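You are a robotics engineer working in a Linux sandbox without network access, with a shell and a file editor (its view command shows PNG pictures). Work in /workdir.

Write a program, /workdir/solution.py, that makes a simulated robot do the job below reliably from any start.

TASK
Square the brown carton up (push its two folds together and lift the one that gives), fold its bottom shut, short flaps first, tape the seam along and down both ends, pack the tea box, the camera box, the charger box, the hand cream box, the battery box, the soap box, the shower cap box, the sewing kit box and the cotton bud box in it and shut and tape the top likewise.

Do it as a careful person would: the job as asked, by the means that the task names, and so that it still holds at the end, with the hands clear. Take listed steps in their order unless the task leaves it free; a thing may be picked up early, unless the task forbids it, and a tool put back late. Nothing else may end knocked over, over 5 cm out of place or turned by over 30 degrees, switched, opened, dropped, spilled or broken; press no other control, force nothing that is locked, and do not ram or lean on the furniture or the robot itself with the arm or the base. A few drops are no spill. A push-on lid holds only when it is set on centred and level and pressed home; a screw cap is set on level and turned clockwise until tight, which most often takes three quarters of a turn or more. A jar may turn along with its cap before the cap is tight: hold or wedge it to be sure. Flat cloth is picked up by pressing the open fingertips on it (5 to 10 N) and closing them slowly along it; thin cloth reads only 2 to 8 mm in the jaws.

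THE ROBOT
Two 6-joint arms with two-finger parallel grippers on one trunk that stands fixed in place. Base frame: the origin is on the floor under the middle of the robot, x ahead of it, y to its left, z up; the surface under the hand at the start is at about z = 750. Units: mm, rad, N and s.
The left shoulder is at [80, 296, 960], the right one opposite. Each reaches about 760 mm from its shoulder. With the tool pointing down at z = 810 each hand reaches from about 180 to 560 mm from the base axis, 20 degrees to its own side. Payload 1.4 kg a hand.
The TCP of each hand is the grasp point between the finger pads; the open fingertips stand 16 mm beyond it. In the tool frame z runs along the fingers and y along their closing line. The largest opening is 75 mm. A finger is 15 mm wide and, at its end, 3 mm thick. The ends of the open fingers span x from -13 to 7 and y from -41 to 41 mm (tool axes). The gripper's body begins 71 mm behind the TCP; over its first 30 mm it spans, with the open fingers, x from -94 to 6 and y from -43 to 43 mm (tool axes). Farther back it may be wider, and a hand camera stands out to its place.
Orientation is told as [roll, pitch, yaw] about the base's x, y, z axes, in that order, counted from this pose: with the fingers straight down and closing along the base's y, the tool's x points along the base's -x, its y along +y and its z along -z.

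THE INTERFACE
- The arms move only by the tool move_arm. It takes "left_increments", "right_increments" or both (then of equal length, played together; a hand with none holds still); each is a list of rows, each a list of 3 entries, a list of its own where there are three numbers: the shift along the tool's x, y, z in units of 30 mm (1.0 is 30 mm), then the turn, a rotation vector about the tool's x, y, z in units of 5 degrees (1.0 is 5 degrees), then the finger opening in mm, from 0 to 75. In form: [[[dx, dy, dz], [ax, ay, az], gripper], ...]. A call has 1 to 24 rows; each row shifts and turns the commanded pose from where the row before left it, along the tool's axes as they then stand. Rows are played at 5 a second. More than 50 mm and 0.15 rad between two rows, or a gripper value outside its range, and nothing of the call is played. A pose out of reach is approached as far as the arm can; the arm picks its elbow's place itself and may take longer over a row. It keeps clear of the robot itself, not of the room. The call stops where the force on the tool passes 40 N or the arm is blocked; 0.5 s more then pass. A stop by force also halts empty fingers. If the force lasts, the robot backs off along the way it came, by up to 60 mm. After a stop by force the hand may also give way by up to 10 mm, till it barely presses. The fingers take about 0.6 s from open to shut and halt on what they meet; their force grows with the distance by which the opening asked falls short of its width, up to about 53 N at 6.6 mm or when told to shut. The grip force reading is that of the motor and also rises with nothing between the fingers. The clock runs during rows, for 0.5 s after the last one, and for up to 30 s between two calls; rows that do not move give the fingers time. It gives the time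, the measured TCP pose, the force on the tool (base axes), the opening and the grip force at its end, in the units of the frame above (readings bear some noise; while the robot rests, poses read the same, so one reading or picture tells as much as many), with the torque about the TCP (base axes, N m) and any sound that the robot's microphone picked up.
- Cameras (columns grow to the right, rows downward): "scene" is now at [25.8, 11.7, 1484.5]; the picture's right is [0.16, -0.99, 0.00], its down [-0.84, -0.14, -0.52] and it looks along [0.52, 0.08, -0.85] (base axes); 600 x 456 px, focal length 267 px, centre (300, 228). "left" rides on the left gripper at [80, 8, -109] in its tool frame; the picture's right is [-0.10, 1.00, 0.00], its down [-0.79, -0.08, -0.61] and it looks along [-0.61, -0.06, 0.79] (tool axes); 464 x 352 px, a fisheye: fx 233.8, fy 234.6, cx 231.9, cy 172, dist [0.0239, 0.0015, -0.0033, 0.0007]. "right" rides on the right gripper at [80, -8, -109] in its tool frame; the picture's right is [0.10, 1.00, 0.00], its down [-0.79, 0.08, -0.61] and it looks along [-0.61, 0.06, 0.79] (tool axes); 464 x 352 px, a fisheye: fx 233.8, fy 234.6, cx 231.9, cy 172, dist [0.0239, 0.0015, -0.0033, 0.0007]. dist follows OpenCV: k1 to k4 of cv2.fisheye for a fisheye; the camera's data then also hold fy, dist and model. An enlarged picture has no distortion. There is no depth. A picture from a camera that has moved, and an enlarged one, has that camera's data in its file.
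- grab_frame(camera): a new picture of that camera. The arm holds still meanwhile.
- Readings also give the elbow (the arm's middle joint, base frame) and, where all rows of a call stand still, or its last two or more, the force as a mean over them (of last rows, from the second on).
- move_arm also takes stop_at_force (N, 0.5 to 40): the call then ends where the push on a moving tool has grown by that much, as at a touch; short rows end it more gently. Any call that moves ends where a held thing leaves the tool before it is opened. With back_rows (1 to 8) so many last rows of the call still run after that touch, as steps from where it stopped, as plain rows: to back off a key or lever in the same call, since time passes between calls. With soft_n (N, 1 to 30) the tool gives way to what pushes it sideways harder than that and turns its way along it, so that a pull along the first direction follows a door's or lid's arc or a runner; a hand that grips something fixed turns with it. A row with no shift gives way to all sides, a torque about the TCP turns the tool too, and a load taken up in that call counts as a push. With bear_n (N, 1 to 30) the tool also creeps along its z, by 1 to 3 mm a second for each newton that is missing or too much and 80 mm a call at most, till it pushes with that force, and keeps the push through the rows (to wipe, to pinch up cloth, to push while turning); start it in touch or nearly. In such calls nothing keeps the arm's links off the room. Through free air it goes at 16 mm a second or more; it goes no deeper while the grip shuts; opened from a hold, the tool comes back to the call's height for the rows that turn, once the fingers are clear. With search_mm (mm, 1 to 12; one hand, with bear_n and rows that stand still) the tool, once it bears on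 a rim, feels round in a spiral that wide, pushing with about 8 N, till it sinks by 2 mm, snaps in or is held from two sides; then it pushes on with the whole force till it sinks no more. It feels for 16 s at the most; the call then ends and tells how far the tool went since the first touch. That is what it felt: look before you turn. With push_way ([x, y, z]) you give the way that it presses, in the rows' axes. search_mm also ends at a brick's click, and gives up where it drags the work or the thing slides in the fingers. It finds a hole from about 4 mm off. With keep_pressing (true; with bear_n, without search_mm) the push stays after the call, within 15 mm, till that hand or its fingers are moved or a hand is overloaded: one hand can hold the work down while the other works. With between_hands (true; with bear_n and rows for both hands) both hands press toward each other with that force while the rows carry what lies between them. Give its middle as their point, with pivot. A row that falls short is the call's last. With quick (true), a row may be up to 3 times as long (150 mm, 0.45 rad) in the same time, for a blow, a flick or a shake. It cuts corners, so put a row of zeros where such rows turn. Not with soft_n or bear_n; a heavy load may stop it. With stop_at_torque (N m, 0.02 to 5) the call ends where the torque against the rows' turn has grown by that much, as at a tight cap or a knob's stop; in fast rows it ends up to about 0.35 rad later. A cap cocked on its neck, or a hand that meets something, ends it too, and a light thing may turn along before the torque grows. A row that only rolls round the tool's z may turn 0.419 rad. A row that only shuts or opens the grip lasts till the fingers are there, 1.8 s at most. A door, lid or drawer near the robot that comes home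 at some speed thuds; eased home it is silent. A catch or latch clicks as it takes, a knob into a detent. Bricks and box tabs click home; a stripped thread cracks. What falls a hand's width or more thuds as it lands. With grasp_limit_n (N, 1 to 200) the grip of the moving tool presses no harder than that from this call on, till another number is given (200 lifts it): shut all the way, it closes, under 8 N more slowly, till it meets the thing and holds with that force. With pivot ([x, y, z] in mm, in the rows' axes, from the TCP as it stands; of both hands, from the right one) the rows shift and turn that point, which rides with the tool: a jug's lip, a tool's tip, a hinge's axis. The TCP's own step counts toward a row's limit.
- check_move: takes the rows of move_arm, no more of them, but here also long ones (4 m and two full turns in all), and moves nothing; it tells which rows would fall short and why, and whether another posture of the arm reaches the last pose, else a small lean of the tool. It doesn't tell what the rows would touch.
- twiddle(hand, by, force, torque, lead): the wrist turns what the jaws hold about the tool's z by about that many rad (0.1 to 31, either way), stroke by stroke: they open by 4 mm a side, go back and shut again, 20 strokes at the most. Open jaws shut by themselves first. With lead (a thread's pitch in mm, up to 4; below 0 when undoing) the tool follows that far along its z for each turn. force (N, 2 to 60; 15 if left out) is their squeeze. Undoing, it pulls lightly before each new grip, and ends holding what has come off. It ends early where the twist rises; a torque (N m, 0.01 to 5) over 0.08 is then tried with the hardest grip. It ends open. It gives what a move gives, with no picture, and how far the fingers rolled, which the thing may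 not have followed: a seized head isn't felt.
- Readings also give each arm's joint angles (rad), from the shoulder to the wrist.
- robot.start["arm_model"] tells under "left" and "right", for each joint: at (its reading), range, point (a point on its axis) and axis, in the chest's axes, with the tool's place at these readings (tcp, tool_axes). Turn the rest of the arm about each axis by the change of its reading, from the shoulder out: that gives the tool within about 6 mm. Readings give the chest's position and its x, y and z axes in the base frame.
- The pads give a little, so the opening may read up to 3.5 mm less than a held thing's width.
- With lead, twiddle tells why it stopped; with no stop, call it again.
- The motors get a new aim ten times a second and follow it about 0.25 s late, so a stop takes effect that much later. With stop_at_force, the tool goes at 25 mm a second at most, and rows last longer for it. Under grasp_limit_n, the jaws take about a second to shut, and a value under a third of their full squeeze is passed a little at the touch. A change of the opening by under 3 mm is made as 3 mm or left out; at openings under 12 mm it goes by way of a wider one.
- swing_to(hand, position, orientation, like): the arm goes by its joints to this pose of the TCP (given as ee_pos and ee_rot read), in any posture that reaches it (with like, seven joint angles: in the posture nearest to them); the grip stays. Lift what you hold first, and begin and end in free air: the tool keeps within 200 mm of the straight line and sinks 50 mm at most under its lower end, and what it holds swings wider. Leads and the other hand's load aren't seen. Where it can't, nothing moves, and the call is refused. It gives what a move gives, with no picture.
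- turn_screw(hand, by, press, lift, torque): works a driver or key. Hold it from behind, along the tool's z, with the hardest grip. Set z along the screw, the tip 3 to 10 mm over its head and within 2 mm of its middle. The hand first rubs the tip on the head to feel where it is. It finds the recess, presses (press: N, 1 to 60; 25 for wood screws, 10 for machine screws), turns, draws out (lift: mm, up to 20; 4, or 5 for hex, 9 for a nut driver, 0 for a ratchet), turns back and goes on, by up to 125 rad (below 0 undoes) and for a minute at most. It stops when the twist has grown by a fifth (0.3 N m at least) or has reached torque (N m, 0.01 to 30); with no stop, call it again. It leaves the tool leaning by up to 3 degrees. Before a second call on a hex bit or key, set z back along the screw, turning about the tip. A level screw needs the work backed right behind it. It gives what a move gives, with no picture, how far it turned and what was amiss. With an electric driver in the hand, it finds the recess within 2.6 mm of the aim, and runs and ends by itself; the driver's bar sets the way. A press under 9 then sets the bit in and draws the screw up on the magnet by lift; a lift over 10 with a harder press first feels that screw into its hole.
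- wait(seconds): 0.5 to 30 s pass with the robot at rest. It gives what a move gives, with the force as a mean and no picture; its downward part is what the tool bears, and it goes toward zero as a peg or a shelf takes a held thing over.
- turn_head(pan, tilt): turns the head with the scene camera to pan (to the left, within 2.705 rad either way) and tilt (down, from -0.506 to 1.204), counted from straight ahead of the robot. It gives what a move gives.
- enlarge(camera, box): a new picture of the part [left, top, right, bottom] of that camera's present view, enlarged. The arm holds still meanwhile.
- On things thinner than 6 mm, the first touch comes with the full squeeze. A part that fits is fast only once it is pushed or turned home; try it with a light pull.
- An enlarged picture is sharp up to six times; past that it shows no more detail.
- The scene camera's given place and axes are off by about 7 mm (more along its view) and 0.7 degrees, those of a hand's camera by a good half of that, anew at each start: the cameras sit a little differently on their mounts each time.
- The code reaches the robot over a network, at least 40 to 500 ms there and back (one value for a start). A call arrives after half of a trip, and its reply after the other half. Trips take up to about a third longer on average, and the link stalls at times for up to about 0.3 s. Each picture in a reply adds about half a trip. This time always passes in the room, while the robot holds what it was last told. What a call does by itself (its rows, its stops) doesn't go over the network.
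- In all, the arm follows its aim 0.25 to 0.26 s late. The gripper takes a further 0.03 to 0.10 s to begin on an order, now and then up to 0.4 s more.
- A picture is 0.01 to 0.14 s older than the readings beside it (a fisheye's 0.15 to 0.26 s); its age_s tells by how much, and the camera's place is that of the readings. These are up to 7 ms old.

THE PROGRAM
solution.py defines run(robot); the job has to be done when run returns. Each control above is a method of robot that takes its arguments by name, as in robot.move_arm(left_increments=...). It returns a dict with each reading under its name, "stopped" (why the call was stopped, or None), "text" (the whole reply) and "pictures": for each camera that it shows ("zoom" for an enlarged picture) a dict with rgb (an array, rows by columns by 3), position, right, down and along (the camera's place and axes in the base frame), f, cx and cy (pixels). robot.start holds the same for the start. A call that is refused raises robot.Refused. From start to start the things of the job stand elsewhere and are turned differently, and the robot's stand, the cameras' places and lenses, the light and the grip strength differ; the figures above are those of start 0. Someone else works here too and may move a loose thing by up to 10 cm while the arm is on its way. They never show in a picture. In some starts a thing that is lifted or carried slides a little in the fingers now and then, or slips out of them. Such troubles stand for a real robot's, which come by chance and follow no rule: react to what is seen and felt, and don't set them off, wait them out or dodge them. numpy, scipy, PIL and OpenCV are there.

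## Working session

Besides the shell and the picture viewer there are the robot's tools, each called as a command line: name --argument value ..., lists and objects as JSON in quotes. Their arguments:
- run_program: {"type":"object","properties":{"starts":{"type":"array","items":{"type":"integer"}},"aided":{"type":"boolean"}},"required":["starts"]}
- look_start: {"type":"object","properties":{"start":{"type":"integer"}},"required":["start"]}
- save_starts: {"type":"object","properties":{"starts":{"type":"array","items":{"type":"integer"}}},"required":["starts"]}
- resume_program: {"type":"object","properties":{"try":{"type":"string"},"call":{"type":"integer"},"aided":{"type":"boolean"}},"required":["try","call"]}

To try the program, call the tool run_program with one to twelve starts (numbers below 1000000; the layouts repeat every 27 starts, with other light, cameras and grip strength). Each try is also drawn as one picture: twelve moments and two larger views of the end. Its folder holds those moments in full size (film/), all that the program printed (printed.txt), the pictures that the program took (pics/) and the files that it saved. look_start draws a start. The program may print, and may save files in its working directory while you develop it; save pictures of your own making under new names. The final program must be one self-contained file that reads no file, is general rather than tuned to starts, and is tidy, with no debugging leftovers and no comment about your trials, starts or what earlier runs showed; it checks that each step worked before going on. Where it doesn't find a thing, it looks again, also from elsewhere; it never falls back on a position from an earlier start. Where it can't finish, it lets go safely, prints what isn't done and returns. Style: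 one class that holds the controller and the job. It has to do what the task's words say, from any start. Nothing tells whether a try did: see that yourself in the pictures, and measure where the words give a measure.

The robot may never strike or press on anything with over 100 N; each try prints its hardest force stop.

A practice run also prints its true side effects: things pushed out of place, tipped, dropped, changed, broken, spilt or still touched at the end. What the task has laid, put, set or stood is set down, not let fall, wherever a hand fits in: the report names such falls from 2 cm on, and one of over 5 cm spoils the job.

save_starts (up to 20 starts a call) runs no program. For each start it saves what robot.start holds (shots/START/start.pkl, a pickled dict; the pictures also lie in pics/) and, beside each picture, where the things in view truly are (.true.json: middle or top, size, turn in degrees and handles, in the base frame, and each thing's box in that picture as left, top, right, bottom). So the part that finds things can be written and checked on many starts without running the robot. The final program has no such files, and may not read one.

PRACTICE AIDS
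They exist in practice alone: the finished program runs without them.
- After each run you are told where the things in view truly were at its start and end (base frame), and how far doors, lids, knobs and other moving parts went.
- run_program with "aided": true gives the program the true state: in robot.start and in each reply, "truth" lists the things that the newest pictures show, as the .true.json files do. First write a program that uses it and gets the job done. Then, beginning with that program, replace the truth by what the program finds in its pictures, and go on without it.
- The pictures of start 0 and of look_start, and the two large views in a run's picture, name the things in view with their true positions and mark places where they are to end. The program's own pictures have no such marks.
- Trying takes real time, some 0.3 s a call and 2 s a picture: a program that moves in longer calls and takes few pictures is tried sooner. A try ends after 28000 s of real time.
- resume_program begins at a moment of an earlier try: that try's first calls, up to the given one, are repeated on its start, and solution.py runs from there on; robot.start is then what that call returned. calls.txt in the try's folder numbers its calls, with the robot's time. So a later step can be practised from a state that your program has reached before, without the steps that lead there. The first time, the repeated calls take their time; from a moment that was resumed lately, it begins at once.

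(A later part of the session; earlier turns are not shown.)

```bash
cd /workdir && cat src/a_vision.py src/a_wcarton.py src/a_xgun.py
```

```text
def make_view(picture):
    """A picture as tints, blurred much and little, with its camera; axes are its right, down and along."""
    position, axes = vec(*picture['position']), np.c_[picture['right'], picture['down'], picture['along']]
    light = np.log(picture['rgb'].astype(np.float32) + 8)
    tints = np.dstack([light[..., 0] - light[..., 1], light[..., 2] - light[..., 1], light[..., 1]])
    return View(position, axes, vec(picture['f'], picture.get('fy', picture['f'])), vec(picture['cx'], picture['cy']) - 0.5,
                picture.get('dist'), cv2.GaussianBlur(tints, (0, 0), 2.2), cv2.GaussianBlur(tints, (0, 0), 0.7),
                np.ones(tints.shape[:2], np.float32))


def project(view, points):
    local = (points - view.position) @ view.axes
    across = local[..., :2]
    if view.dist is None:
        return view.middle + view.focal * across / np.maximum(local[..., 2:], 1)
    radius = norm(across) + 1e-9
    angle = np.arctan2(radius, local[..., 2])
    return view.middle + view.focal * across * (angle * np.polyval([*view.dist[::-1], 1], angle ** 2) / radius)[..., None]


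def sample(image, pixels):
    """The image at the pixels; 0 outside it."""
    flat = pixels.reshape(-1, 2).astype(np.float32)
    padded = np.resize(flat, (len(flat) // 1000 + 1, 1000, 2))
    values = cv2.remap(image, padded, None, cv2.INTER_LINEAR)
    return values.reshape(-1, *image.shape[2:])[:len(flat)].reshape(pixels.shape[:-1] + image.shape[2:])


def hide(view, points):
    """Marks the hull of the points as hiding what is behind it."""
    ahead = points[(points - view.position) @ view.axes[:, 2] > 5]
    if len(ahead):
        hull = cv2.convexHull(np.clip(project(view, ahead), -5000, 5000).astype(np.int32))
        cv2.fillConvexPoly(view.clear, hull, 0)
        cv2.polylines(view.clear, [hull], True, 0, 9)


def steps(view, lines, reach):
    """The mean step in tint across lines of points (..., point, xyz), with the share of each that is in sight."""
    pixels = project(view, lines)
    along = np.gradient(pixels, axis=-2)
    aside = reach * along[..., ::-1] * (1, -1) / (norm(along)[..., None] + 1e-9)
    image = view.soft if reach > 2 else view.sharp
    seen = np.floor(sample(view.clear, pixels + aside) * sample(view.clear, pixels - aside) + 0.01)
    step = (sample(image, pixels + aside) - sample(image, pixels - aside)) * seen[..., None]
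    return step.sum(-2) / (seen.sum(-1, keepdims=True) + 0.5), seen.mean(-1)


def contrast(step):
    return np.log1p(norm(step * (2.5, 2.5, 1)) / 0.1)


def climb(score, start, spread, rounds=12, count=120):
    """The parameters near start with the best score(parameters, reach in pixels), by a narrowing random search."""
    random = np.random.default_rng(0)
    best, spread = vec(*start), np.diag(vec(*spread))
    for i in range(rounds):
        moves = np.r_[np.zeros((1, len(best))), random.normal(size=(count, len(best)))] @ spread
        scores = score(best + moves, 3.0 if i < rounds // 3 else 1.3)
        elite = moves[np.argsort(-scores)[:count // 9]]
        spread = np.linalg.cholesky(0.7 * elite.T @ elite / len(elite) + 0.3 * spread.T @ spread + 1e-9 * np.eye(len(best))).T
        best = best + (elite[0] + elite.mean(0)) / 2
    return best, scores.max()


_ALONG = np.linspace(-0.8, 0.8, 7)
EDGES = np.array([np.insert(np.tile(corner, (len(_ALONG), 1)), axis, _ALONG, 1)
                  for axis in range(3) for corner in grid((-1, 1), (-1, 1))])
EDGE_FACES = np.array([np.diag(edge[3])[edge[3] != 0] for edge in EDGES.round(3)])


def box_score(view, half, centre, axes, reach):
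    """How well the edges of a box at these poses match the picture."""
    rows = axes.transpose(0, 2, 1)
    eye = np.einsum('nij,nj->ni', rows, view.position - centre)
    facing = ((EDGE_FACES @ eye.T).T - (np.abs(EDGE_FACES) @ half).T).max(1) / norm(eye)[:, None]
    step, seen = steps(view, centre[:, None, None] + (EDGES * half) @ rows[:, None], reach)
    weight = (facing > 0) * np.repeat(half, 4)
    return (contrast(step) * seen * weight).sum(1) / weight.sum(1)


def fit_box(view, box, spread, rounds=12):
    """The box, moved (x, y, z, yaw) to where the picture shows it, and the score of the match."""
    found, score = climb(lambda x, reach: box_score(view, box.half, x[:, :3], turn(Z, x[:, 3]), reach),
                         (*box.centre, box.yaw), spread, rounds)
    return Block(found[:3], found[3], box.half), score


def tint_miss(view, name, tints, table):
    """How far tints, against the table's there, are from a box's, in units of what is usual."""
    tint = vec(*TINTS[name])
    usual = np.r_[[0.04 + 0.25 * norm(tint[:2])] * 2, 0.1 + 0.3 * norm(tint[:2]) + 0.15 * abs(tint[2])]
    return norm((tints - table - tint) / usual)


def likeness(view, name, box, table_tint):
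    """How much a box's top has its tint, from 0 to 1."""
    top = project(view, box.centre + (grid(_ALONG, _ALONG, (1,)) * box.half) @ turn(Z, -box.yaw))
    ring = project(view, box.centre - box.half[2] * Z + 62 * heading(np.arange(0, 360, 10)))
    table = np.r_[table_tint, np.percentile(sample(view.sharp, ring)[:, 2], 70) - 0.03]
    return np.exp(-tint_miss(view, name, np.median(sample(view.sharp, top), 0), table) ** 2 / 12)


def find_table(view):
    """The table's top by its front edge, and its tint."""
    tint = np.median(sample(view.sharp, project(view, grid(np.arange(380, 660, 10), np.arange(100, 380, 10), (TABLE,)))), 0)
    like = np.float32(norm(view.sharp[..., :2] - tint[:2]) < 0.08) * (view.sharp[..., 2] > tint[2] - 0.45)
    distance, yaw = grid(np.arange(100, 420, 4), np.arange(-52, 53, 2)).T
    ahead, aside = grid((-30, -18, -6, 6, 18, 30), np.arange(-450, 451, 30)).T
    pixels = project(view, (np.c_[ahead, aside, 0 * ahead] + distance[:, None, None] * X) @ turn(Z, -yaw) + TABLE * Z)
    best = ((sample(like, pixels) - 0.5) * sample(view.clear, pixels) * np.sign(ahead)).sum(1).argmax()
    return Block((distance[best] + 260) * heading(yaw[best]) + TABLE * Z, yaw[best], vec(252, 900, 100)), tint[:2]


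def find_box(view, name, half, table, table_tint):
    """Searches the table for a box that lies with these half sizes. Gives the best match and its score."""
    xs, ys = np.arange(200, 850, 4), np.arange(-520, 600, 4)
    points = grid(xs, ys, (TABLE + 2 * half[2],)).reshape(len(xs), len(ys), 3)
    pixels = project(view, points)
    tints = sample(view.sharp, pixels)
    around = np.dstack([np.broadcast_to(table_tint, (len(xs), len(ys), 2)), cv2.medianBlur(np.uint8(tints[..., 2] * 40), 35) / 40])
    like = np.exp(-tint_miss(view, name, tints, around) ** 2 / 2) * sample(view.clear, pixels)
    blobs = (cv2.blur(like, (9, 9)) - cv2.blur(like, (29, 29))) * (gap(table, points) < -38)
    best = None, 0
    for _ in range(4):
        peak = np.unravel_index(blobs.argmax(), blobs.shape)
        if blobs[peak] < 0.1:
            break
        blobs[norm(points - points[peak]) < 45] = 0
        tries = grid(*[np.arange(-18, 19, 6)] * 2, (-half[2],), np.arange(0, 180, 12)) + np.r_[points[peak], 0]
        scores = box_score(view, half, tries[:, :3], turn(Z, tries[:, 3]), 3)
        for quarter in (tries[:, 3] < 90, tries[:, 3] >= 90):
            start = tries[quarter][scores[quarter].argmax()]
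            box, score = fit_box(view, Block(start[:3], start[3], half), (3, 3, 0, 7))
            score *= likeness(view, name, box, table_tint) * (gap(table, box.centre) < -32)
            best = max(best, (box, score), key=lambda match: match[1])
    return best


def sight(view, pixels):
    """The directions of pixels in the camera's own axes."""
    across = (pixels - view.middle) / view.focal
    radius = angle = norm(across)[..., None] + 1e-9
    if view.dist is None:
        return unit(np.concatenate([across, radius ** 0], -1))
    for _ in range(5):
        angle = radius / np.polyval([*view.dist[::-1], 1], angle ** 2)
    return np.concatenate([across / radius * np.sin(angle), np.cos(angle)], -1)


def fingertip_pixel(brightest, guess):
    """The end of the dark fingertip that points up in a hand camera's picture near a pixel."""
    pixels = guess + grid(np.arange(-22, 22, 0.25), np.arange(-22, 22, 0.25))[:, ::-1].reshape(176, 176, 2)
    patch = np.exp(sample(brightest, pixels))
    dark, light = np.percentile(patch, (4, 60))
    labels, sizes = cv2.connectedComponentsWithStats(np.uint8(patch <= 0.72 * dark + 0.28 * light + 0.01))[1:3]
    finger = pixels[labels == 1 + sizes[1:, cv2.CC_STAT_AREA].argmax()]
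    top = finger[:, 1].min()
    return vec(finger[finger[:, 1] < top + 3, 0].mean(), top)


def refine(residuals, doubt):
    """The corrections, each expected within its doubt, that make the residual vectors small; outliers weigh less."""
    x = np.zeros(len(doubt))
    for scale in (8, 4, 2, 1, 1, 1):
        now = residuals(x)
        weight = np.repeat(1 / np.hypot(1, norm(now) / scale), 3) / 0.8
        slopes = np.stack([(residuals(x + step) - now).ravel() for step in np.eye(len(x)) * 1e-3], 1) / 1e-3
        x -= np.linalg.lstsq(np.r_[slopes * weight[:, None], np.diag(1 / doubt)],
                             np.r_[now.ravel() * weight, x / doubt], rcond=None)[0]
    return x


def carton_panels(x, stance):
    """The corners of the walls and flaps for rows of (x, y, z, yaw, shear, the four folds at the open end)."""
    lying, shut = stance
    u, v = heading(x[:, 3] - 90), heading(x[:, 3])
    mouth, across = (-v, Z + 0 * v) if lying else (Z + 0 * v, v)
    shear = x[:, 4:5]
    slant = u * cos(shear) + across * sin(shear)
    middle = x[:, :3] + Z * (5 + 84 * np.abs(sin(shear)) if lying else 52 if shut else 136)
    square = (u * sin(shear) - across * cos(shear))
    panels = []
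    for i, (along, half, out, apart) in enumerate(((slant, 85, -square, -120 * u), (slant, 85, square, 120 * u),
                                                   (u, 120, -across, -85 * slant), (u, 120, across, 85 * slant))):
        centre, (height, inset) = middle + apart + 2.5 * out, (46.6, 5) if i < 2 else (51, 2)
        strips = [(centre - height * mouth, centre + height * mouth, half + 1)]
        for end, fold in (1, x[:, 5 + i, None]), (-1, 90.0 * shut):
            hinge = centre + end * height * mouth
            strips.append((hinge, hinge + (136 - height) * (end * mouth * cos(fold) - out * sin(fold)), half - inset))
        panels += [np.stack([a - w * along, a + w * along, b + w * along, b - w * along], 1) for a, b, w in strips]
    return np.stack(panels, 1)


def _segments():
    """Short stretches of all panels' edges, as weights of the panels' corners."""
    corners, found = np.eye(48).reshape(12, 4, 48), []
    for panel, side in grid(range(12), range(4)).astype(int):
        if side or panel % 3:
            share = np.linspace(0.04, 0.96, 10 if side % 2 else 20).reshape(-1, 5, 1)
            found += list(corners[panel, side] * (1 - share) + corners[panel, (side + 1) % 4] * share)
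    return np.array(found)


SEGMENTS = _segments()


def unhidden(eye, points, panels):
    """Which points no panel hides from the eye."""
    frame = np.stack([panels[:, 1] - panels[:, 0], panels[:, 3] - panels[:, 0]], -1)
    normal = unit(np.cross(frame[..., 0], frame[..., 1]))
    inward = np.linalg.inv(np.concatenate([frame, normal[..., None]], -1))
    start, end = (np.einsum('kij,...kj->...ki', inward, p[..., None, :] - panels[:, 0]) for p in (eye, points))
    crossing = start + (end - start) * (start[..., 2:] / (start[..., 2:] - end[..., 2:] + 1e-9))
    covers = (start[..., 2] * end[..., 2] < 0) & (np.abs(end[..., 2]) > 3) & (np.abs(crossing[..., :2] - 0.5) < 0.52).all(-1)
    return ~covers.any(-1)


def snap(view, lines, x, start, spread, reach):
    """Moves the parameters x so that the lines(x) come to lie on edges within reach pixels of them."""
    probes = np.eye(len(x)) * 0.1
    pixels = project(view, lines(x + np.r_[probes[:1] * 0, probes]))
    normal = unit(pixels[0, :, -1] - pixels[0, :, 0] + 1e-6)[:, ::-1] * (1, -1)
    slopes = ((pixels[1:] - pixels[0]).mean(2) * normal).sum(-1).T / 0.1 * spread
    offsets = np.arange(-reach - 1, reach + 1.1, 0.5)
    band = pixels[0][:, None] + offsets[:, None, None] * normal[:, None, None]
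    profile, seen = sample(view.sharp, band).mean(2), sample(view.clear, band).min((1, 2)) > 0.99
    strength = contrast(profile[:, 4:] - profile[:, :-4]) * np.exp(-(offsets[2:-2] / reach) ** 2 / 2) * seen[:, None]
    offset, trust = offsets[2:-2][strength.argmax(1)], np.maximum(strength.max(1) - 0.2, 0)
    step = np.zeros(len(x))
    for scale in reach, reach / 2, 1.2, 1.2:
        weight = trust / (1 + ((offset - slopes @ step) / scale) ** 2)
        step = np.linalg.lstsq(np.r_[slopes * weight[:, None], np.eye(len(x))],
                               np.r_[offset * weight, (start - x) / spread], rcond=None)[0]
    return x + step * spread


def fit_carton(view, brown, stance, start, spread):
    """The carton's parameters that match the picture, first by its brown area, then by its edges.

    Also gives how much of it is brown and how much brown lies just outside it."""
    def cover(corners):
        mask = np.zeros(small.shape, np.uint8)
        for panel in np.clip(corners * 4, -9000, 9000).astype(np.int32):
            cv2.fillConvexPoly(mask, panel, 1, shift=4)
        return mask

    def area_score(tries, _):
        areas = [small[cover(corners) > 0].sum() for corners in project(view, carton_panels(tries, stance))]
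        return areas - 3 * norm((tries - start) / spread) ** 2

    def lines(tries):
        return (segments.reshape(-1, 48) @ carton_panels(tries, stance).reshape(-1, 48, 3)).reshape(len(tries), -1, 5, 3)

    start, spread = vec(*start), vec(*spread) + 0.01
    small = ((brown - 0.5) * view.clear)[::4, ::4]
    x = climb(area_score, start, spread, 16, 150)[0]
    for reach in 12, 9, 6, 4, 3, 2:
        panels = carton_panels(x[None], stance)[0]
        segments = SEGMENTS[unhidden(view.position, SEGMENTS @ panels.reshape(48, 3), panels).all(1)]
        x = snap(view, lines, x, start, spread, reach)
    inside = cover(project(view, panels))
    around = cv2.dilate(inside, np.ones((9, 9))) - cv2.dilate(inside, np.ones((3, 3)))
    return x, (small[inside > 0] > 0).sum() / max((small[inside > 0] != 0).sum(), 1), (small[around > 0] > 0).mean()


def brownness(view, table_tint):
    red, blue = np.moveaxis(view.sharp[..., :2] - table_tint, -1, 0)
    return (red > 0.1) & (red < 0.48) & (np.abs(blue + 1.35 * red) < 0.04 + 0.4 * red) | orangeness(view, table_tint)


def orangeness(view, table_tint):
    red, blue = np.moveaxis(view.sharp[..., :2] - table_tint, -1, 0)
    return (red > 0.3) & (red - blue > 1.0)


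def ring(radius, angles):
    """Points on the upper face of the lying gun's roll, from the place on the handle where it is gripped."""
    return vec(82, 25, 24) + radius * heading(angles)


def find_gun(view):
    """The grip and yaw of the lying tape gun by its blue hub and handle and its orange roll, and how well they match."""
    def share(mask, places, yaws, points):
        pixels = project(view, places[:, None] + points @ turn(Z, -yaws))
        return (sample(mask, pixels).sum(1)) / (sample(view.clear, pixels).sum(1) + 0.1 * len(points))

    def edge_score(x, reach):
        axes = turn(Z, x[:, 3])
        step, seen = steps(view, x[:, None, None, :3] + rims @ axes.transpose(0, 2, 1)[:, None], reach)
        return (contrast(step) * seen).mean(1) + box_score(view, vec(60, 11, 16), x[:, :3] + axes @ vec(-48, 0, -1), axes, reach)

    warmth = view.sharp[..., 0] - view.sharp[..., 1]
    warmth -= np.median(warmth[view.clear > 0])
    blue, orange = np.float32(warmth < -0.3) * view.clear, np.float32(warmth > 0.3) * view.clear
    around, handle = np.arange(0, 360, 24), grid(np.arange(-100, 5, 8), (-5, 5), (12,))
    places = grid(np.arange(220, 820, 7), np.arange(-760, -120, 7), (GUN_GRIP,))
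    hubs = share(blue, places, 0, ring(27, around)) * share(orange, places, 0, ring(46, around))
    yaws = np.arange(-180, 180, 3)
    places = places[hubs.argmax()] + ring(0, 0) - ring(0, 0) @ turn(Z, -yaws)
    handles = share(blue, places, yaws, handle)
    best = np.argmax(np.convolve(handles, np.ones(3), 'same'))
    rims = np.concatenate([ring(radius, around[:, None] + np.linspace(-10, 10, 7)) for radius in (37.5, 55)])
    x = climb(edge_score, (*places[best], yaws[best]), (5, 5, 0, 3), 15)[0]
    return x[:3], x[3], min(hubs.max(), handles[best])


def find_roller(view, p, R, table_tint):
    """Where the held gun's roller is in the tool frame, by its dark near end, and how well that matches."""
    def score(tries, _):
        def share(*radii):
            points = np.concatenate([radius * heading(np.arange(0, 360, 20)) for radius in radii]) - 26 * Z
            return sample(dark, project(view, p + (tries[:, None] + points) @ R.T)).mean(1)
        return share(4, 8, 10) - 0.7 * share(17, 21) - 0.015 * norm((tries - ROLLER) / (5, 5, 12)) ** 2

    dark = np.float32((norm(view.sharp[..., :2] - table_tint) < 0.25) & (view.sharp[..., 2] < np.percentile(view.sharp[..., 2], 80) - 0.7))
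    return climb(score, ROLLER, (5, 5, 14), 16, 200)
```

```bash
cd /workdir && cat src/b_motion.py src/c_look.py
```

```text
class Packer:
    """The controller and the job. A step that cannot be done raises RuntimeError."""

    def __init__(self, robot):
        self.robot = robot
        self.reading = robot.start
        self.sounds, self.boxes, self.fixtures, self.tried, self.stacks = [], {}, {}, Counter(), Counter()
        self.gun, self.upright, self.headroom = None, False, 1025
        self.offset = {hand: np.zeros(6) for hand in HANDS}
        self.mount = {camera: np.zeros(6) for camera in (*HANDS, 'scene')}
        self.trim = {hand: np.zeros(6) for hand in HANDS}
        self.felt = {hand: np.zeros(6) for hand in HANDS}
        self.drift = {hand: np.zeros(6) for hand in HANDS}
        self.contact = {hand: TIP for hand in HANDS}
        self.load = {hand: (0.0, ZERO) for hand in HANDS}
        self.sent = {hand: self.read_pose(hand) for hand in HANDS}
        self.want = {hand: way(*self.pose(hand), min(75.0, self.opening(hand))) for hand in HANDS}

    # ---------------------------------------------------------------- readings

    def call(self, control, **arguments):
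        reply = getattr(self.robot, control)(**arguments)
        if 'left_ee_pos' in reply:
            self.reading = reply
        self.sounds += [line for line in reply['text'].split('\n') if line.startswith('heard')]
        return reply

    def read_pose(self, hand):
        R = Rotation.from_euler('xyz', self.reading[hand + '_ee_rot']).as_matrix() @ np.diag([-1.0, 1, -1])
        return vec(*self.reading[hand + '_ee_pos']), R

    def joints(self, hand):
        return inverse(hand, *self.read_pose(hand))[0] + self.offset[hand] + self.felt[hand] - PLAY * self.drift[hand]

    def pose(self, hand):
        return forward(hand, self.joints(hand))

    def opening(self, hand):
        return self.reading[hand + '_opening']

    # ---------------------------------------------------------------- motion

    def filled(self, hand, path):
        ways = [self.want[hand]]
        for step in path if isinstance(path, list) else [path]:
            ways.append(tuple(old if new is None else new for old, new in zip(ways[-1], step)))
        return ways

    def move(self, step=30, by_joints=False, fragile=False, pressing=False, **paths):
        """Takes the hands through their waypoints together."""
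        ways = {hand: self.filled(hand, path) for hand, path in paths.items()}
        rows = {hand: [] for hand in ways}
        for i in range(1, max(map(len, ways.values()))):
            legs = {hand: (w[min(i - 1, len(w) - 1)], w[min(i, len(w) - 1)]) for hand, w in ways.items()}
            count = 1
            for hand, (a, b) in legs.items():
                p, R = forward(hand, self.leg(hand, a, b, 16, by_joints))
                angle = norm(rotvec(R[1:] @ R[:-1].transpose(0, 2, 1))).max()
                count = max(count, 16 * norm(np.diff(p, axis=0)).max() / step, 16 * angle / min(0.13, step / 130),
                            norm(b[3] - a[3]) / 4, 4 * (abs(b[2] - a[2]) > 2))
            count = int(np.ceil(count - 0.01))
            for hand, (a, b) in legs.items():
                q = self.leg(hand, a, b, count, by_joints)
                rows[hand] += [(q[k], b[2], a[3] + (b[3] - a[3]) * k / count) for k in range(1, count + 1)]
        self.play(rows, fragile, pressing)

    def swing(self, step=42, **paths):
        """A longer move through free air, after which what was learnt at the last place no longer holds."""
        for hand in paths:
            self.trim[hand], self.felt[hand] = np.zeros((2, 6))
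        self.move(step, by_joints=True, **paths)

    @staticmethod
    def leg(hand, a, b, count, by_joints):
        share = np.linspace(0, 1, count + 1)[:, None]
        if by_joints:
            q, margin = inverse(hand, np.array([a[0], b[0]]), np.array([a[1], b[1]]))
            q = q[0] + share * (q[1] - q[0])
        else:
            R = a[1] @ Rotation.from_rotvec(share * rotvec(a[1].T @ b[1])).as_matrix()
            q, margin = inverse(hand, a[0] + share * (b[0] - a[0]), R)
        if margin[1:].min() < min(margin[0], 0) - 0.06:
            raise RuntimeError(f'the {hand} hand cannot reach {np.round(b[0])}')
        return np.clip(q, LOW, HIGH)

    def aims(self, hand, rows):
        """The poses to command for rows of (joints, grip, force), allowing for softness and friction."""
        q = np.array([row[0] for row in rows])
        weight, centre = self.load[hand]
        extra = give(hand, q, np.array([row[2] for row in rows]), self.contact[hand])
        extra += give(hand, q, weight * Z, centre) + self.trim[hand] - self.offset[hand] - self.felt[hand]
        last = inverse(hand, *self.want[hand][:2])[0]
        for i, now in enumerate(q):
            self.drift[hand] = np.clip(self.drift[hand] + (now - last) / 0.003, -1, 1)
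            extra[i] += (LAG + PLAY) * self.drift[hand]
            last = now
        return list(zip(*forward(hand, np.clip(q + extra, LOW + 0.003, HIGH - 0.003))))

    def play(self, rows, fragile, pressing):
        """Sends rows to the arms. A lost grip ends it only if fragile, a jolt only if not pressing."""
        total = len(next(iter(rows.values())))
        done = stops = 0
        while done < total:
            part = {hand: rows[hand][done:done + 20] for hand in rows}
            aims = {hand: self.aims(hand, part[hand]) for hand in part}
            steps, source = self.increments(aims, part)
            for first in range(0, len(source), 24):
                reply = self.call('move_arm', **{hand + '_increments': steps[hand][first:first + 24] for hand in part})
                short = re.findall(r'(left|right) hand out of reach.*?row (\d+).*?short by ([\d.]+) mm', reply['text'])
                halt = re.search(r'row (\d+)', reply['stopped'] or '')
                row = int(halt[1]) if halt else int(short[0][1]) if short else 24
                last = source[min(first + row, len(source)) - 1]
                if short or reply['stopped']:
                    break
            for hand in part:
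                q, grip, force = part[hand][last]
                self.want[hand] = (*forward(hand, q), grip, force)
                self.sent[hand] = aims[hand][last]
            done += last + 1
            if reply['stopped']:
                stops += 1
                self.sent = {hand: self.read_pose(hand) for hand in HANDS}
                harmless = not fragile if 'left the tool' in reply['stopped'] else pressing and 'force' in reply['stopped']
                if stops > 3 or not harmless:
                    self.halt(reply['stopped'].split(';')[0])
                for hand in HANDS:
                    rows.setdefault(hand, [(inverse(hand, *self.want[hand][:2])[0], *self.want[hand][2:])] * total)
                done -= 1
            elif short:
                for hand, _, _ in short:
                    extra = inverse(hand, *self.sent[hand])[0] - part[hand][last][0]
                    self.sent[hand] = forward(hand, self.joints(hand) + extra)
                if max(float(gap) for _, _, gap in short) > 25:
                    self.halt('a hand could not get there')

    def halt(self, reason):
        for hand in HANDS:
            self.want[hand] = way(*self.pose(hand), self.want[hand][2])
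        raise RuntimeError(reason)

    def increments(self, aims, rows):
        """Commanded poses as rows of move_arm, split where too long, and the pose that each row leads to."""
        steps, source, last = {hand: [] for hand in aims}, [], dict(self.sent)
        for i in range(len(next(iter(aims.values())))):
            gaps = {hand: (aims[hand][i][0] - last[hand][0], rotvec(last[hand][1].T @ aims[hand][i][1]))
                    for hand in aims}
            count = int(max(max(norm(shift) / 49, norm(twist) / 0.148) for shift, twist in gaps.values())) + 1
            source += [i] * count
            for hand, (shift, twist) in gaps.items():
                for k in range(count):
                    R = last[hand][1] @ Rotation.from_rotvec(twist * k / count).as_matrix()
                    steps[hand].append([(R.T @ shift / count / 30).tolist(),
                                        (np.degrees(twist) / count / 5).tolist(), float(rows[hand][i][1])])
                last[hand] = aims[hand][i]
        return steps, source

    def miss(self, hand):
        """From where the hand's working point is to where it is wanted."""
        (p, R), (q, Q) = self.pose(hand), self.want[hand][:2]
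        return q - p + (Q - R) @ self.contact[hand]

    def settle(self, *hands, tolerance=2.5):
        """Trims the commands of hands in free air until they read where they are wanted."""
        for _ in range(3):
            off = [hand for hand in hands if norm(self.miss(hand)) > tolerance]
            if not off:
                return
            for hand in off:
                miss = inverse(hand, *self.want[hand][:2])[0] - self.joints(hand)
                sent = inverse(hand, *self.sent[hand])[0]
                self.trim[hand] = np.clip(self.trim[hand] + np.clip(0.9 * miss, LOW - sent, HIGH - sent), -0.1, 0.1)
            self.move(**dict.fromkeys(off, way()))

    def feel(self, hand, normal, limit=15):
        """Corrects a hand's readings by the face that it presses on, which is where the hand is wanted."""
        p, R = self.pose(hand)
        shift = normal * np.clip(self.miss(hand) @ normal, -limit, limit)
        self.felt[hand] = self.felt[hand] + inverse(hand, p + shift, R)[0] - inverse(hand, p, R)[0]

    def shifted(self, hand, shift, grip=None):
        return way(self.want[hand][0] + shift, None, grip)

    def withdrawn(self, hand, distance):
        p, R = self.want[hand][:2]
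        return loose_way(hand, p - distance * R[:, 2], R)

    def relax(self):
        """Takes the strain out of both arms: they are to stay where they are."""
        self.move(**{hand: way(*self.pose(hand)) for hand in HANDS})

    # ---------------------------------------------------------------- looking

    def view_of(self, camera, picture):
        """The picture with its camera's corrected pose, and the robot marked as hiding things."""
        view, mount = make_view(picture), self.mount[camera]
        if camera == 'scene':
            view = view._replace(position=view.position + view.axes @ mount[:3], axes=view.axes @ spin(mount[3:]))
        else:
            (read_p, read_R), (p, R) = self.read_pose(camera), self.pose(camera)
            view = view._replace(position=p + R @ (read_R.T @ (view.position - read_p) + mount[:3]),
                                 axes=R @ spin(mount[3:]) @ read_R.T @ view.axes)
        for hand in HANDS:
            p, R = self.pose(hand)
            finger, other, body, camera_part = hand_parts(self.opening(hand))
            for part in finger, other, grid((-97, 0), (-75, 75), (-62, -90)):
                hide(view, p + part @ R.T)
            if hand != camera:
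                ball = unit(grid(*[(-1, -0.4, 0.4, 1)] * 3)) * 55
                wrist, elbow = p - R @ vec(44, 0, 200), vec(*self.reading[hand + '_elbow'])
                for part in (p + body @ R.T, p + np.r_[camera_part, [(0, 0, -120)]] @ R.T,
                             np.r_[wrist + ball, elbow + ball], np.r_[elbow + ball, arm_base(hand) + ball]):
                    hide(view, part)
        return view

    def look(self, camera):
        return self.view_of(camera, self.call('grab_frame', camera=camera)['pictures'][camera])

    def zoom(self, centre, radius):
        """The head camera's enlarged view of a place."""
        whole = 2 * self.head.middle + 1
        half = whole / whole[0] * min(self.head.focal[0] * radius / norm(centre - self.head.position) * 1.35, whole[0] / 2)
        middle = np.clip(project(self.head, centre), half, whole - half)
        reply = self.call('enlarge', camera='scene', box=[int(edge) for edge in (*(middle - half), *(middle + half))])
        return self.view_of('scene', reply['pictures']['zoom'])

    def find_boxes(self, names):
        """Finds boxes in the head camera's enlarged views: where they were, lying anywhere, or tipped over."""
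        def weigh(name, box, score):
            best[name] = max(best[name], (box, score), key=lambda match: match[1])

        best = dict.fromkeys(names, (None, 0))
        for attempt in range(3):
            views = [self.zoom(vec(*place, TABLE), 270 + 50 * attempt) for place in ((480, 270), (560, -110))]
            for view, name in product(views, names):
                if name in self.boxes:
                    box, score = fit_box(view, self.boxes[name], (5, 5, 0, 5))
                    weigh(name, box, 1.25 * score * likeness(view, name, box, self.table_tint))
            for view, name, side in product(views, names, range(3 if attempt else 1)):
                if best[name][1] < 1.4:
                    box, score = find_box(view, name, np.roll(BOXES[name], side) / 2, self.table, self.table_tint)
                    weigh(name, box, score * (0.85 if side else 1))
            missing = [name for name in names if best[name][1] < 0.9]
            if not missing:
                return {name: best[name][0] for name in names}
            self.park(aside=(60, -60, 0)[attempt])
        raise RuntimeError('cannot find the ' + ', '.join(missing) + ' box')

    def see_carton(self, stance, guess, spread):
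        """Finds the carton near the guess (x, y, yaw, shear, four folds) and sets the frame by it."""
        x, spread = np.insert(vec(*guess), 2, TABLE), np.insert(vec(*spread), 2, 0)
        for attempt in range(3):
            view = self.zoom(carton_panels(x[None], stance).mean((0, 1, 2)), 200 + 2 * spread[0])
            found, inside, around = fit_carton(view, brownness(view, self.table_tint), stance, x, spread)
            self.report_carton(stance, x, found, inside, around)
            if inside > 0.75 and around < 0.2 and norm(found[:2] - x[:2]) < 60:
                break
            x[:2], spread[[0, 1, 3]] = found[:2], (45, 45, 15)
        else:
            raise RuntimeError('cannot make out the carton')
        (lying, shut), self.shear, self.folds = stance, found[4], found[5:]
        shift = -85 * cos(self.shear) * heading(found[3] - 90) if lying else (98.6 if shut else 182.6) * Z
        self.set_frame(found[:3] + shift, found[3])

    def see_standing(self, folds, doubt, moved=12):
        """Finds the standing carton again; folds and their doubt are those of the left, right, front and back flaps."""
        self.see_carton((False, self.upright), (*self.origin[:2], self.yaw, 90, *folds),
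                        (moved, moved, moved / 2.5, 0 if self.upright else 5, *np.broadcast_to(doubt, 4)))

    def see_flat(self, centre, spread):
        self.see_carton((True, False), (*centre[:2], 0, 2, 0, 0, 0, 0), (spread, spread, 18, 0, 0, 0, 0, 0))
        self.flat = self.fixtures['flat'] = Block(self.at(85, 0, 0), self.yaw, vec(136, 205, 12))

    def take_stock(self):
        """Finds the boxes and the carton, and calibrates the arms and cameras on the boxes."""
        self.rise()
        self.call('turn_head', pan=0, tilt=1.0)
        self.head = self.look('scene')
        self.table, self.table_tint = find_table(self.head)
        self.boxes = self.find_boxes(list(BOXES))
        self.see_flat(vec(450, -170), 80)
        ahead, left = heading(self.table.yaw), heading(self.table.yaw + 90)
        middle = self.table.centre + (self.origin @ left) * left
        self.fixtures['leaflet'] = Block(middle + 275 * ahead, self.table.yaw, vec(50, 220, 300))
        self.fixtures['wall'] = Block(middle + 630 * left, self.table.yaw, vec(600, 50, 600))
        self.calibrate({hand: self.survey(hand) for hand in HANDS})
        self.see_flat(self.flat.centre, 15)
        self.lane = np.clip(self.origin[1] - 30, -130, -75)

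    # ---------------------------------------------------------------- calibration

    def vantage(self, hand, pitch, roll):
        """The pose with that wrist from which the hand's camera sees most of the boxes near by."""
        p = grid(np.arange(340, 620, 30), SIDE[hand] * np.arange(-30, 330, 30), (915,))
        out = heading(bearing((p - arm_base(hand)).T))
        R = tool_axes(out * cos(pitch) - Z * sin(pitch), -out) @ turn(Z, roll * SIDE[hand])
        local = (np.array([box.centre for box in self.boxes.values()]) - p[:, None]) @ R - vec(80, 0, -109)
        tilt, aside = np.degrees(np.arctan2(-local[..., 0], local[..., 2])), np.abs(unit(local)[..., 1])
        worth = (tilt > 2) * (tilt < 45) * (aside < 0.65) * np.where(tilt > 28, 0.4, 1) * 300 / np.maximum(norm(local), 260)
        best = np.argmax(worth.sum(1) - 0.1 * self.awkwardness(hand, '', p, R, 75)[0])
        return way(p[best], R[best], 75)

    def sightings(self, view):
        """Where the boxes in a hand camera's view are, as the camera's present pose has it."""
        def outline(box):
            return box.centre + EDGES[:, ::3].reshape(-1, 3) * box.half @ turn(Z, -box.yaw)

        def open_to_view(name, box):
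            rays = outline(box) + np.linspace(0, 0.5, 12)[:, None, None] * (view.position - outline(box))
            free = np.min([gap(other, rays).min(0) for key, other in self.boxes.items() if key != name], 0) > 0
            return (free * sample(view.clear, project(view, outline(box)))).mean()

        def score(x, reach):
            Q = spin(x[:, :3])
            return sum(box_score(view, box.half, view.position + x[:, 3:] + Q @ (box.centre - view.position),
                                 Q @ turn(Z, box.yaw), reach) for box in near.values())

        near = {name: box for name, box in self.boxes.items()
                if norm(box.centre - view.position) < 480 and open_to_view(name, box) > 0.5}
        if len(near) < 2:
            return {}
        x = climb(score, np.zeros(6), (2.5, 2.5, 2.5, 8, 8, 6), 20, 240)[0]
        Q = spin(x[:3])
        given, view = view, view._replace(position=view.position - Q.T @ x[3:], axes=Q.T @ view.axes)
        fits = {name: fit_box(view, box, (3, 3, 3, 3)) for name, box in near.items() if open_to_view(name, box) > 0.8}
        return {name: given.position + Q @ (box.centre - view.position) for name, (box, score) in fits.items() if score > 1}

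    def survey(self, hand):
        """What the hand's camera sees of the boxes and of its own fingertips, in the tool frame."""
        seen, views = [], []
        for pitch, roll in (80, 0), (72, -85), (52, 0), (66, 70):
            self.swing(**{hand: self.vantage(hand, pitch, roll)})
            view, (p, R) = self.look(hand), self.pose(hand)
            views.append(view.sharp[..., 2])
            seen += [(self.joints(hand), name, RANGE * (point - view.position) @ R) for name, point in self.sightings(view).items()]
        guesses = project(view, p + FINGERTIPS @ R.T)
        pixels = np.array([fingertip_pixel(np.max(views, 0), guess) for guess in guesses])
        tips = sight(view, pixels) @ view.axes.T @ R if abs(np.diff((pixels - guesses)[:, 1])) < 6 else np.zeros((2, 3))
        self.park(hand)
        return seen, tips, (view.position - p) @ R

    def calibrate(self, surveys):
        """Finds the errors of the joints' readings and of the three cameras' mounts."""
        def boxes(error):
            eye, rays = self.head.position + self.head.axes @ error[:3], centres - self.head.position
            rays = rays @ self.head.axes @ spin(error[3:]).T @ self.head.axes.T
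            return dict(zip(self.boxes, eye + rays * (centres[:, 2:] - eye[2]) / rays[:, 2:]))

        def residuals(x):
            places, parts = boxes(x[:6]), []
            for hand, error in zip(HANDS, x[6:].reshape(2, 12)):
                seen, tips, eye = surveys[hand]
                joints, names, rays = map(np.array, zip(*seen))
                p, R = forward(hand, joints + np.radians(error[:6]))
                eye, rays = eye + error[6:9], rays @ spin(error[9:]).T
                miss = np.einsum('nji,nj->ni', R, [places[name] for name in names] - p) - eye - rays
                miss -= 0.75 * unit(rays) * (miss * unit(rays)).sum(1, keepdims=True)
                parts += [miss * 90 / norm(rays)[:, None], 2 * np.cross(FINGERTIPS - eye, tips @ spin(error[9:]).T)]
            return np.concatenate(parts)

        centres = np.array([box.centre for box in self.boxes.values()])
        x = refine(residuals, vec(4, 4, 9, *[0.4] * 3, *[0.45, 0.6, 0.8, 1.3, 1.3, 1.6, 5, 3, 6, 0.3, 0.3, 0.3] * 2))
        if np.median(norm(residuals(x))) > 2:
            raise RuntimeError('the cameras do not agree on where the boxes are')
        self.mount['scene'] = x[:6]
        self.boxes = {name: self.boxes[name]._replace(centre=centre) for name, centre in boxes(x[:6]).items()}
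        for hand, error in zip(HANDS, x[6:].reshape(2, 12)):
            self.offset[hand], self.mount[hand] = np.radians(error[:6]), error[6:]
            self.want[hand] = way(*self.pose(hand), self.want[hand][2])
```

```bash
cd /workdir && sed -n 1,260p src/d_job.py
```

```text
    # ---------------------------------------------------------------- the carton's frame

    def set_frame(self, origin, yaw):
        """u runs to the right along the carton, v away from the robot."""
        self.origin, self.yaw, self.u, self.v = origin, yaw, heading(yaw - 90), heading(yaw)

    def at(self, a, b, z):
        return self.origin + a * self.u + b * self.v + z * Z

    def both(self, make, *stages):
        """Paths for the two hands from make(hand, *stage)."""
        return {hand: [make(hand, *stage) for stage in stages] for hand in HANDS}

    def park(self, *hands, aside=0):
        """Takes hands up and aside, out of the head camera's view of the work."""
        self.swing(**{hand: tip_way(vec(315 - aside / 2, (340 + aside) * SIDE[hand], self.headroom),
                                    tool_axes(heading(SIDE[hand] * 10) * 0.3 - Z, -X)) for hand in hands or HANDS})

    def rise(self, *hands, height=None):
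        """Takes hands straight up, above the carton or to a given height, and parks them."""
        paths = {}
        for hand in hands or HANDS:
            p, R = self.want[hand][:2]
            paths[hand] = loose_way(hand, p + max((height or self.headroom) - (p + R @ TIP)[2], 0) * Z, R)
        self.swing(**paths)
        self.park(*hands)

    # ---------------------------------------------------------------- the tape gun

    def see_gun(self, side):
        """Finds the lying gun with the right hand's camera, from above it with the camera on its nose's side or not."""
        for attempt in range(5):
            if self.gun:
                grip, yaw = self.gun
                self.swing(right=loose_way(RIGHT, grip + 150 * Z + 45 * (side > 0) * heading(yaw),
                                           tool_axes(-Z, side * heading(yaw)), 75))
            else:
                self.park(RIGHT, aside=50 * attempt)
            grip, yaw, match = find_gun(self.look(RIGHT))
            self.report_gun(grip, yaw, match)
            expected, self.gun = self.gun, (grip, yaw) if match > 0.3 else None
            if expected and self.gun and norm(grip - expected[0]) < 30 and abs(wrap(yaw - expected[1])) < 15:
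                return
        raise RuntimeError('cannot find the tape gun')

    def grasp_gun(self, side, *places):
        """Grasps the lying gun by its handle, with the hand camera on its nose's side (1) or the other (-1)."""
        self.limit_grip(RIGHT, 200)
        for _ in range(3):
            self.see_gun(side)
            grip = self.gun[0]
            for lean in range(0, 40, 4):
                poses = [(p + 50 * Z, tool_axes(heading(yaw) * sin(lean) - Z * cos(lean), side * heading(yaw)))
                         for p, yaw in (self.gun, *places)]
                if side > 0 or min(inverse(RIGHT, *pose)[1] for pose in poses) > 0.05:
                    break
            self.move(right=way(*poses[0], 60))
            self.settle(RIGHT)
            self.move(15, right=[way(grip), way(grip=0)])
            if self.holds_gun():
                self.load[RIGHT] = (5.0, side * vec(54, -15, 0))
                return
            self.move(right=[way(grip=75), way(grip + 50 * Z)])
        raise RuntimeError('cannot grasp the tape gun')

    def holds_gun(self):
        return abs(self.opening(RIGHT) - 21.5) < 3.5

    def release_gun(self, grip, yaw):
        self.move(10, right=way(grip + 4 * Z))
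        self.load[RIGHT], self.contact[RIGHT] = (0.0, ZERO), TIP
        self.move(10, right=[way(grip), way(), way(grip=60), way(grip + 50 * Z)])
        self.move(right=loose_way(RIGHT, grip + 130 * Z, self.want[RIGHT][1]))
        self.gun = grip, yaw

    def shift_gun(self, to_grip, to_yaw):
        """Lifts the lying gun a little and lays it down elsewhere. Gives where it lay."""
        places = []
        for _ in range(3):
            self.grasp_gun(-1, (to_grip, to_yaw))
            places.append(self.gun)
            to_R = turn(Z, to_yaw - self.gun[1]) @ self.want[RIGHT][1]
            self.move(15, right=[way(self.gun[0] + 22 * Z), way(to_grip + 22 * Z, to_R)])
            self.release_gun(to_grip, to_yaw)
            self.see_gun(-1)
            if norm(self.gun[0] - to_grip) < 20 and abs(self.gun[1] - to_yaw) < 8:
                return places[0]
        raise RuntimeError('the tape gun does not stay in the hand')

    def set_gun_aside(self):
        """Lays the gun out of the carton's way, turned so that it can be taken the other way round for taping."""
        azimuth = np.degrees(np.arcsin((self.lane - 215) / 450))
        self.gun_rest = np.r_[(arm_base(RIGHT) + 450 * heading(azimuth))[:2], GUN_GRIP], azimuth + 70
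        self.gun_home = self.shift_gun(*self.gun_rest)
        self.park(RIGHT)

    # ---------------------------------------------------------------- squaring

    def drag(self, spots, origin, yaw):
        """Slides the carton to another place under two fingertips, the left and the right one's at spots."""
        paths = {}
        for hand, (a, b, z) in zip(HANDS, spots):
            track = [self.origin + share * (origin - self.origin) + z * Z
                     + turn(Z, self.yaw + share * (yaw - self.yaw)) @ vec(b, -a, 0) for share in (0, 0.33, 0.67, 1)]
            p, q = track[0], track[-1]
            R = within_reach(hand, [p + 60 * Z, q + 60 * Z], tool_axes(-Z, arm_base(hand) - p), (3, 1, 2), 0.12)
            pull = 3 * unit(q - p) - 6 * Z
            paths[hand] = [tip_way(p + 60 * Z, R, 0), tip_way(p + 10 * Z, R), tip_way(p, R, 0, -6 * Z),
                           *[tip_way(point, R, 0, pull) for point in track], tip_way(q, R, 0, -4 * Z),
                           tip_way(q, R), tip_way(q + 60 * Z, R)]
        self.swing(**{hand: path[0] for hand, path in paths.items()})
        self.move(**{hand: path[1] for hand, path in paths.items()})
        self.move(12, pressing=True, **{hand: path[2:] for hand, path in paths.items()})

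    def place_flat(self):
        """Slides the flat carton to where both hands reach its folds."""
        place = vec(495, self.lane, TABLE)
        for _ in range(4):
            self.see_flat(self.flat.centre, 30)
            if norm(self.origin - place) < 18 and abs(self.yaw) < 4:
                return
            self.drag([(-70, -20, 8), (220, -20, 8)], place, 0)
            self.flat = self.flat._replace(centre=place - 85 * Y)
            self.park()
        raise RuntimeError('the flat carton does not slide')

    def open_carton(self):
        for attempt in range(5):
            self.place_flat()
            self.square_up()
            self.park()
            self.see_carton((True, False), (*self.at(50, 0, 0)[:2], self.yaw, 50, 0, 0, 0, 0), (20, 30, 5, 30, 0, 0, 0, 0))
            if self.shear > 50:
                del self.fixtures['flat']
                return
        raise RuntimeError('the carton does not open')

    def at_fold(self, hand, a, z, force, lean):
        """The edge of the upper fingertip at a fold of the flat carton."""
        inward, grip = self.u * SIDE[hand], 0 if hand == LEFT else 10
        R = tool_axes(inward * sin(lean) - Z * cos(lean) + 0.35 * self.v, -self.v)
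        edge = TIP - Y * SIDE[hand] * (3 + grip / 2)
        return way(self.at(a, -10, z + (6 + grip) * sin(lean)) - R @ edge, R, grip, force)

    def square_up(self, left_lean=40, right_lean=37):
        """Pushes the folds together, lifts the right one and takes it well past upright."""
        u = self.u

        def left(a, z, force=ZERO, more=0):
            return self.at_fold(LEFT, a, z, force, left_lean + more)

        def right(a, z, force=ZERO, more=0):
            return self.at_fold(RIGHT, a, z, force, right_lean + more)

        def arc(angle, push):
            return right(120 + 170 * cos(angle), 170 * sin(angle) - 6, -push * (u * cos(angle) + Z * sin(angle)),
                         -angle / 10)

        self.swing(left=left(-140, 90), right=right(310, 90))
        self.move(left=left(-138, 25), right=right(308, 25))
        self.settle(*HANDS)
        self.move(8, pressing=True, left=left(-132, 0, -8 * Z), right=right(304, 0, -6 * Z))
        self.feel(RIGHT, Z)
        self.move(8, pressing=True, right=[right(304, 0, -2 * Z), right(278, 0, -5 * u - 2 * Z)])
        self.origin = self.origin - 12 * u
        self.move(10, pressing=True, left=left(-120, 0, 11 * u - 8 * Z), right=right(290, 0, -14 * u - 2 * Z))
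        stages = ((14, 17), (30, 14), (55, 8), (80, 6), (98, 6))
        self.move(10, pressing=True, right=[arc(*stage) for stage in stages],
                  left=[left(-120, 0, max(push * cos(angle) - 3, 0) * u - 8 * Z, angle / 10) for angle, push in stages])
        self.move(left=[left(-140, 70, more=10), left(-280, 170)])
        self.move(10, right=[arc(115, 7), arc(135, 7), arc(120, 3), arc(105, 3), arc(90, 3), right(210, 215, more=-9)])

    # ---------------------------------------------------------------- turning the carton

    def on_short_flap(self, hand, edge, yaw, tilt, pitch, grip=None, back=0, lift=0, shear=90):
        """A pinch on the near short flap of the carton tilted up about its far edge on the table."""
        ahead, u = heading(yaw), heading(yaw - 90)
        along, across = ahead * cos(tilt) - Z * sin(tilt), ahead * sin(tilt) + Z * cos(tilt)
        flap = u * cos(shear) + across * sin(shear)
        fingers = along * cos(pitch) - flap * sin(pitch)
        p = edge + (3 + lift) * Z - SIDE[hand] * 121 * u + 92 * flap - (self.length - (19 if pitch > 0 else 30)) * along - back * fingers
        return way(p, tool_axes(fingers, -flap), grip)

    def stand_up(self, to_centre, to_yaw):
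        """Takes the lying carton by its near short flaps and stands it on its far end."""
        self.length, self.headroom = (189, 1025) if self.upright else (270, 1065)
        start, yaw, shear = self.at(0, self.length - 135, 0), self.yaw, self.shear
        end = to_centre - 86 * heading(to_yaw)
        half, half_yaw = vec(485, (start[1] + end[1]) / 2, TABLE), min(to_yaw, to_yaw / 7)
        pinch = self.on_short_flap
        self.swing(left=pinch(LEFT, start + 120 * Z, yaw, 0, 40, 75, 45, 0, shear))
        self.move(left=[pinch(LEFT, start, yaw, 0, 20, 75, 46, 0, shear), pinch(LEFT, start, yaw, 0, 15, 75, 0, 0, shear),
                        way(grip=0)])
        self.note_('pinched')
        self.move(15, left=[pinch(LEFT, start, yaw, 10, 15, 0, 0, 0, 85), pinch(LEFT, (start + half) / 2, yaw, 30, 15),
                            pinch(LEFT, half, half_yaw, 50, 15)])
        self.note_('50')
        self.swing(right=pinch(RIGHT, half, half_yaw, 50, -35, 75, 100))
        self.move(right=[pinch(RIGHT, half, half_yaw, 50, -35), way(grip=0)])
        self.note_('right')
        self.move(left=[way(grip=24), pinch(LEFT, half, half_yaw, 50, -35), way(grip=0)])
        self.note_('regrasped')
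        self.move(15, **self.both(pinch, (half, half_yaw, 53, -35, 0, 0, 16), (0.6 * half + 0.4 * end, max(half_yaw, to_yaw / 3) if to_yaw > 0 else to_yaw, 66, -35, 0, 0, 22),
                                  (end + 15 * Y, min(to_yaw, to_yaw / 2), 84, -35, 0, 0, 24), (end, to_yaw, 93, -35, 0, 0, 22),
                                  (end, to_yaw, 90, -35, 0, 0, -2)))
        self.relax()
        self.set_frame(to_centre + (self.length - 87.5) * Z, to_yaw)

    def carry(self, centre, yaw):
        """Lifts the standing carton by its pinched short flaps and sets it down at another place."""
        Q, to = turn(Z, yaw - self.yaw), np.r_[centre[:2], self.origin[2]]
        paths = {}
        for hand, (p, R, _, _) in self.want.items():
            q = to + Q @ (p - self.origin)
            paths[hand] = [way(p + 12 * Z), way(q + 12 * Z, Q @ R), way(q)]
        self.move(12, **paths)
        self.set_frame(to, yaw)

    def adjust(self, centre, yaw, folds):
        """Carries the pinched carton until it is seen to stand where it should."""
        for _ in range(3):
            self.see_standing(folds, 5, 20)
            if norm((self.origin - centre)[:2]) < 14 and abs(self.yaw - yaw) < 2.5:
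                return
            self.carry(centre, yaw)

    def bent(self, hand, end, *folds):
        """The path that folds the upright short flap at one end, pinched by a hand, inward by these angles."""
        p, R = self.want[hand][:2]
        hinge = np.r_[p[:2], self.origin[2]]
        turns = [turn(heading(self.yaw - 90 + self.shear), fold * SIDE[end]) for fold in folds]
        return [way(hinge + Q @ (p - hinge), Q @ R) for Q in turns]

    def on_end_flap(self, end, fold, grip=None, back=0):
        """A pinch from above on the standing carton's short flap at one end."""
        along = heading(self.yaw - 90 + self.shear)
        Q = turn(along, fold * SIDE[end])
        R = Q @ tool_axes(along * sin(35) - Z * cos(35), -along)
        return way(self.at(-121 * SIDE[end], 6, 0) + Q @ ((65 + back) * Z) - back / 2 * along, R, grip)

    def splay(self):
        """Bends the short flaps, both still pinched, outward and out of the packing hand's way."""
        self.move(15, **{hand: self.bent(hand, hand, -25, -50, -80, -40) for hand in HANDS})
        self.note_('splayed')
        self.move(**{hand: [way(grip=34), self.withdrawn(hand, 70)] for hand in HANDS})
        self.rise()
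        self.see_standing((-36, -36, 0, 0), (8, 8, 3, 3))

    def unsplay(self):
        """Pinches both splayed flaps and takes them upright."""
        folds = dict(zip(HANDS, self.folds))
        self.swing(**{hand: [loose_way(hand, *self.on_end_flap(hand, -15, 55, 95)[:3]),
                             self.on_end_flap(hand, folds[hand], 55, 60)] for hand in HANDS})
        self.settle(*HANDS)
        self.move(**{hand: [self.on_end_flap(hand, folds[hand]), way(grip=0)] for hand in HANDS})
        self.move(15, left=[self.on_end_flap(LEFT, fold) for fold in (-20, 0, 24, 0)],
                  right=[way(), way(), self.on_end_flap(RIGHT, -20), self.on_end_flap(RIGHT, 0)])

    # ---------------------------------------------------------------- folding
```

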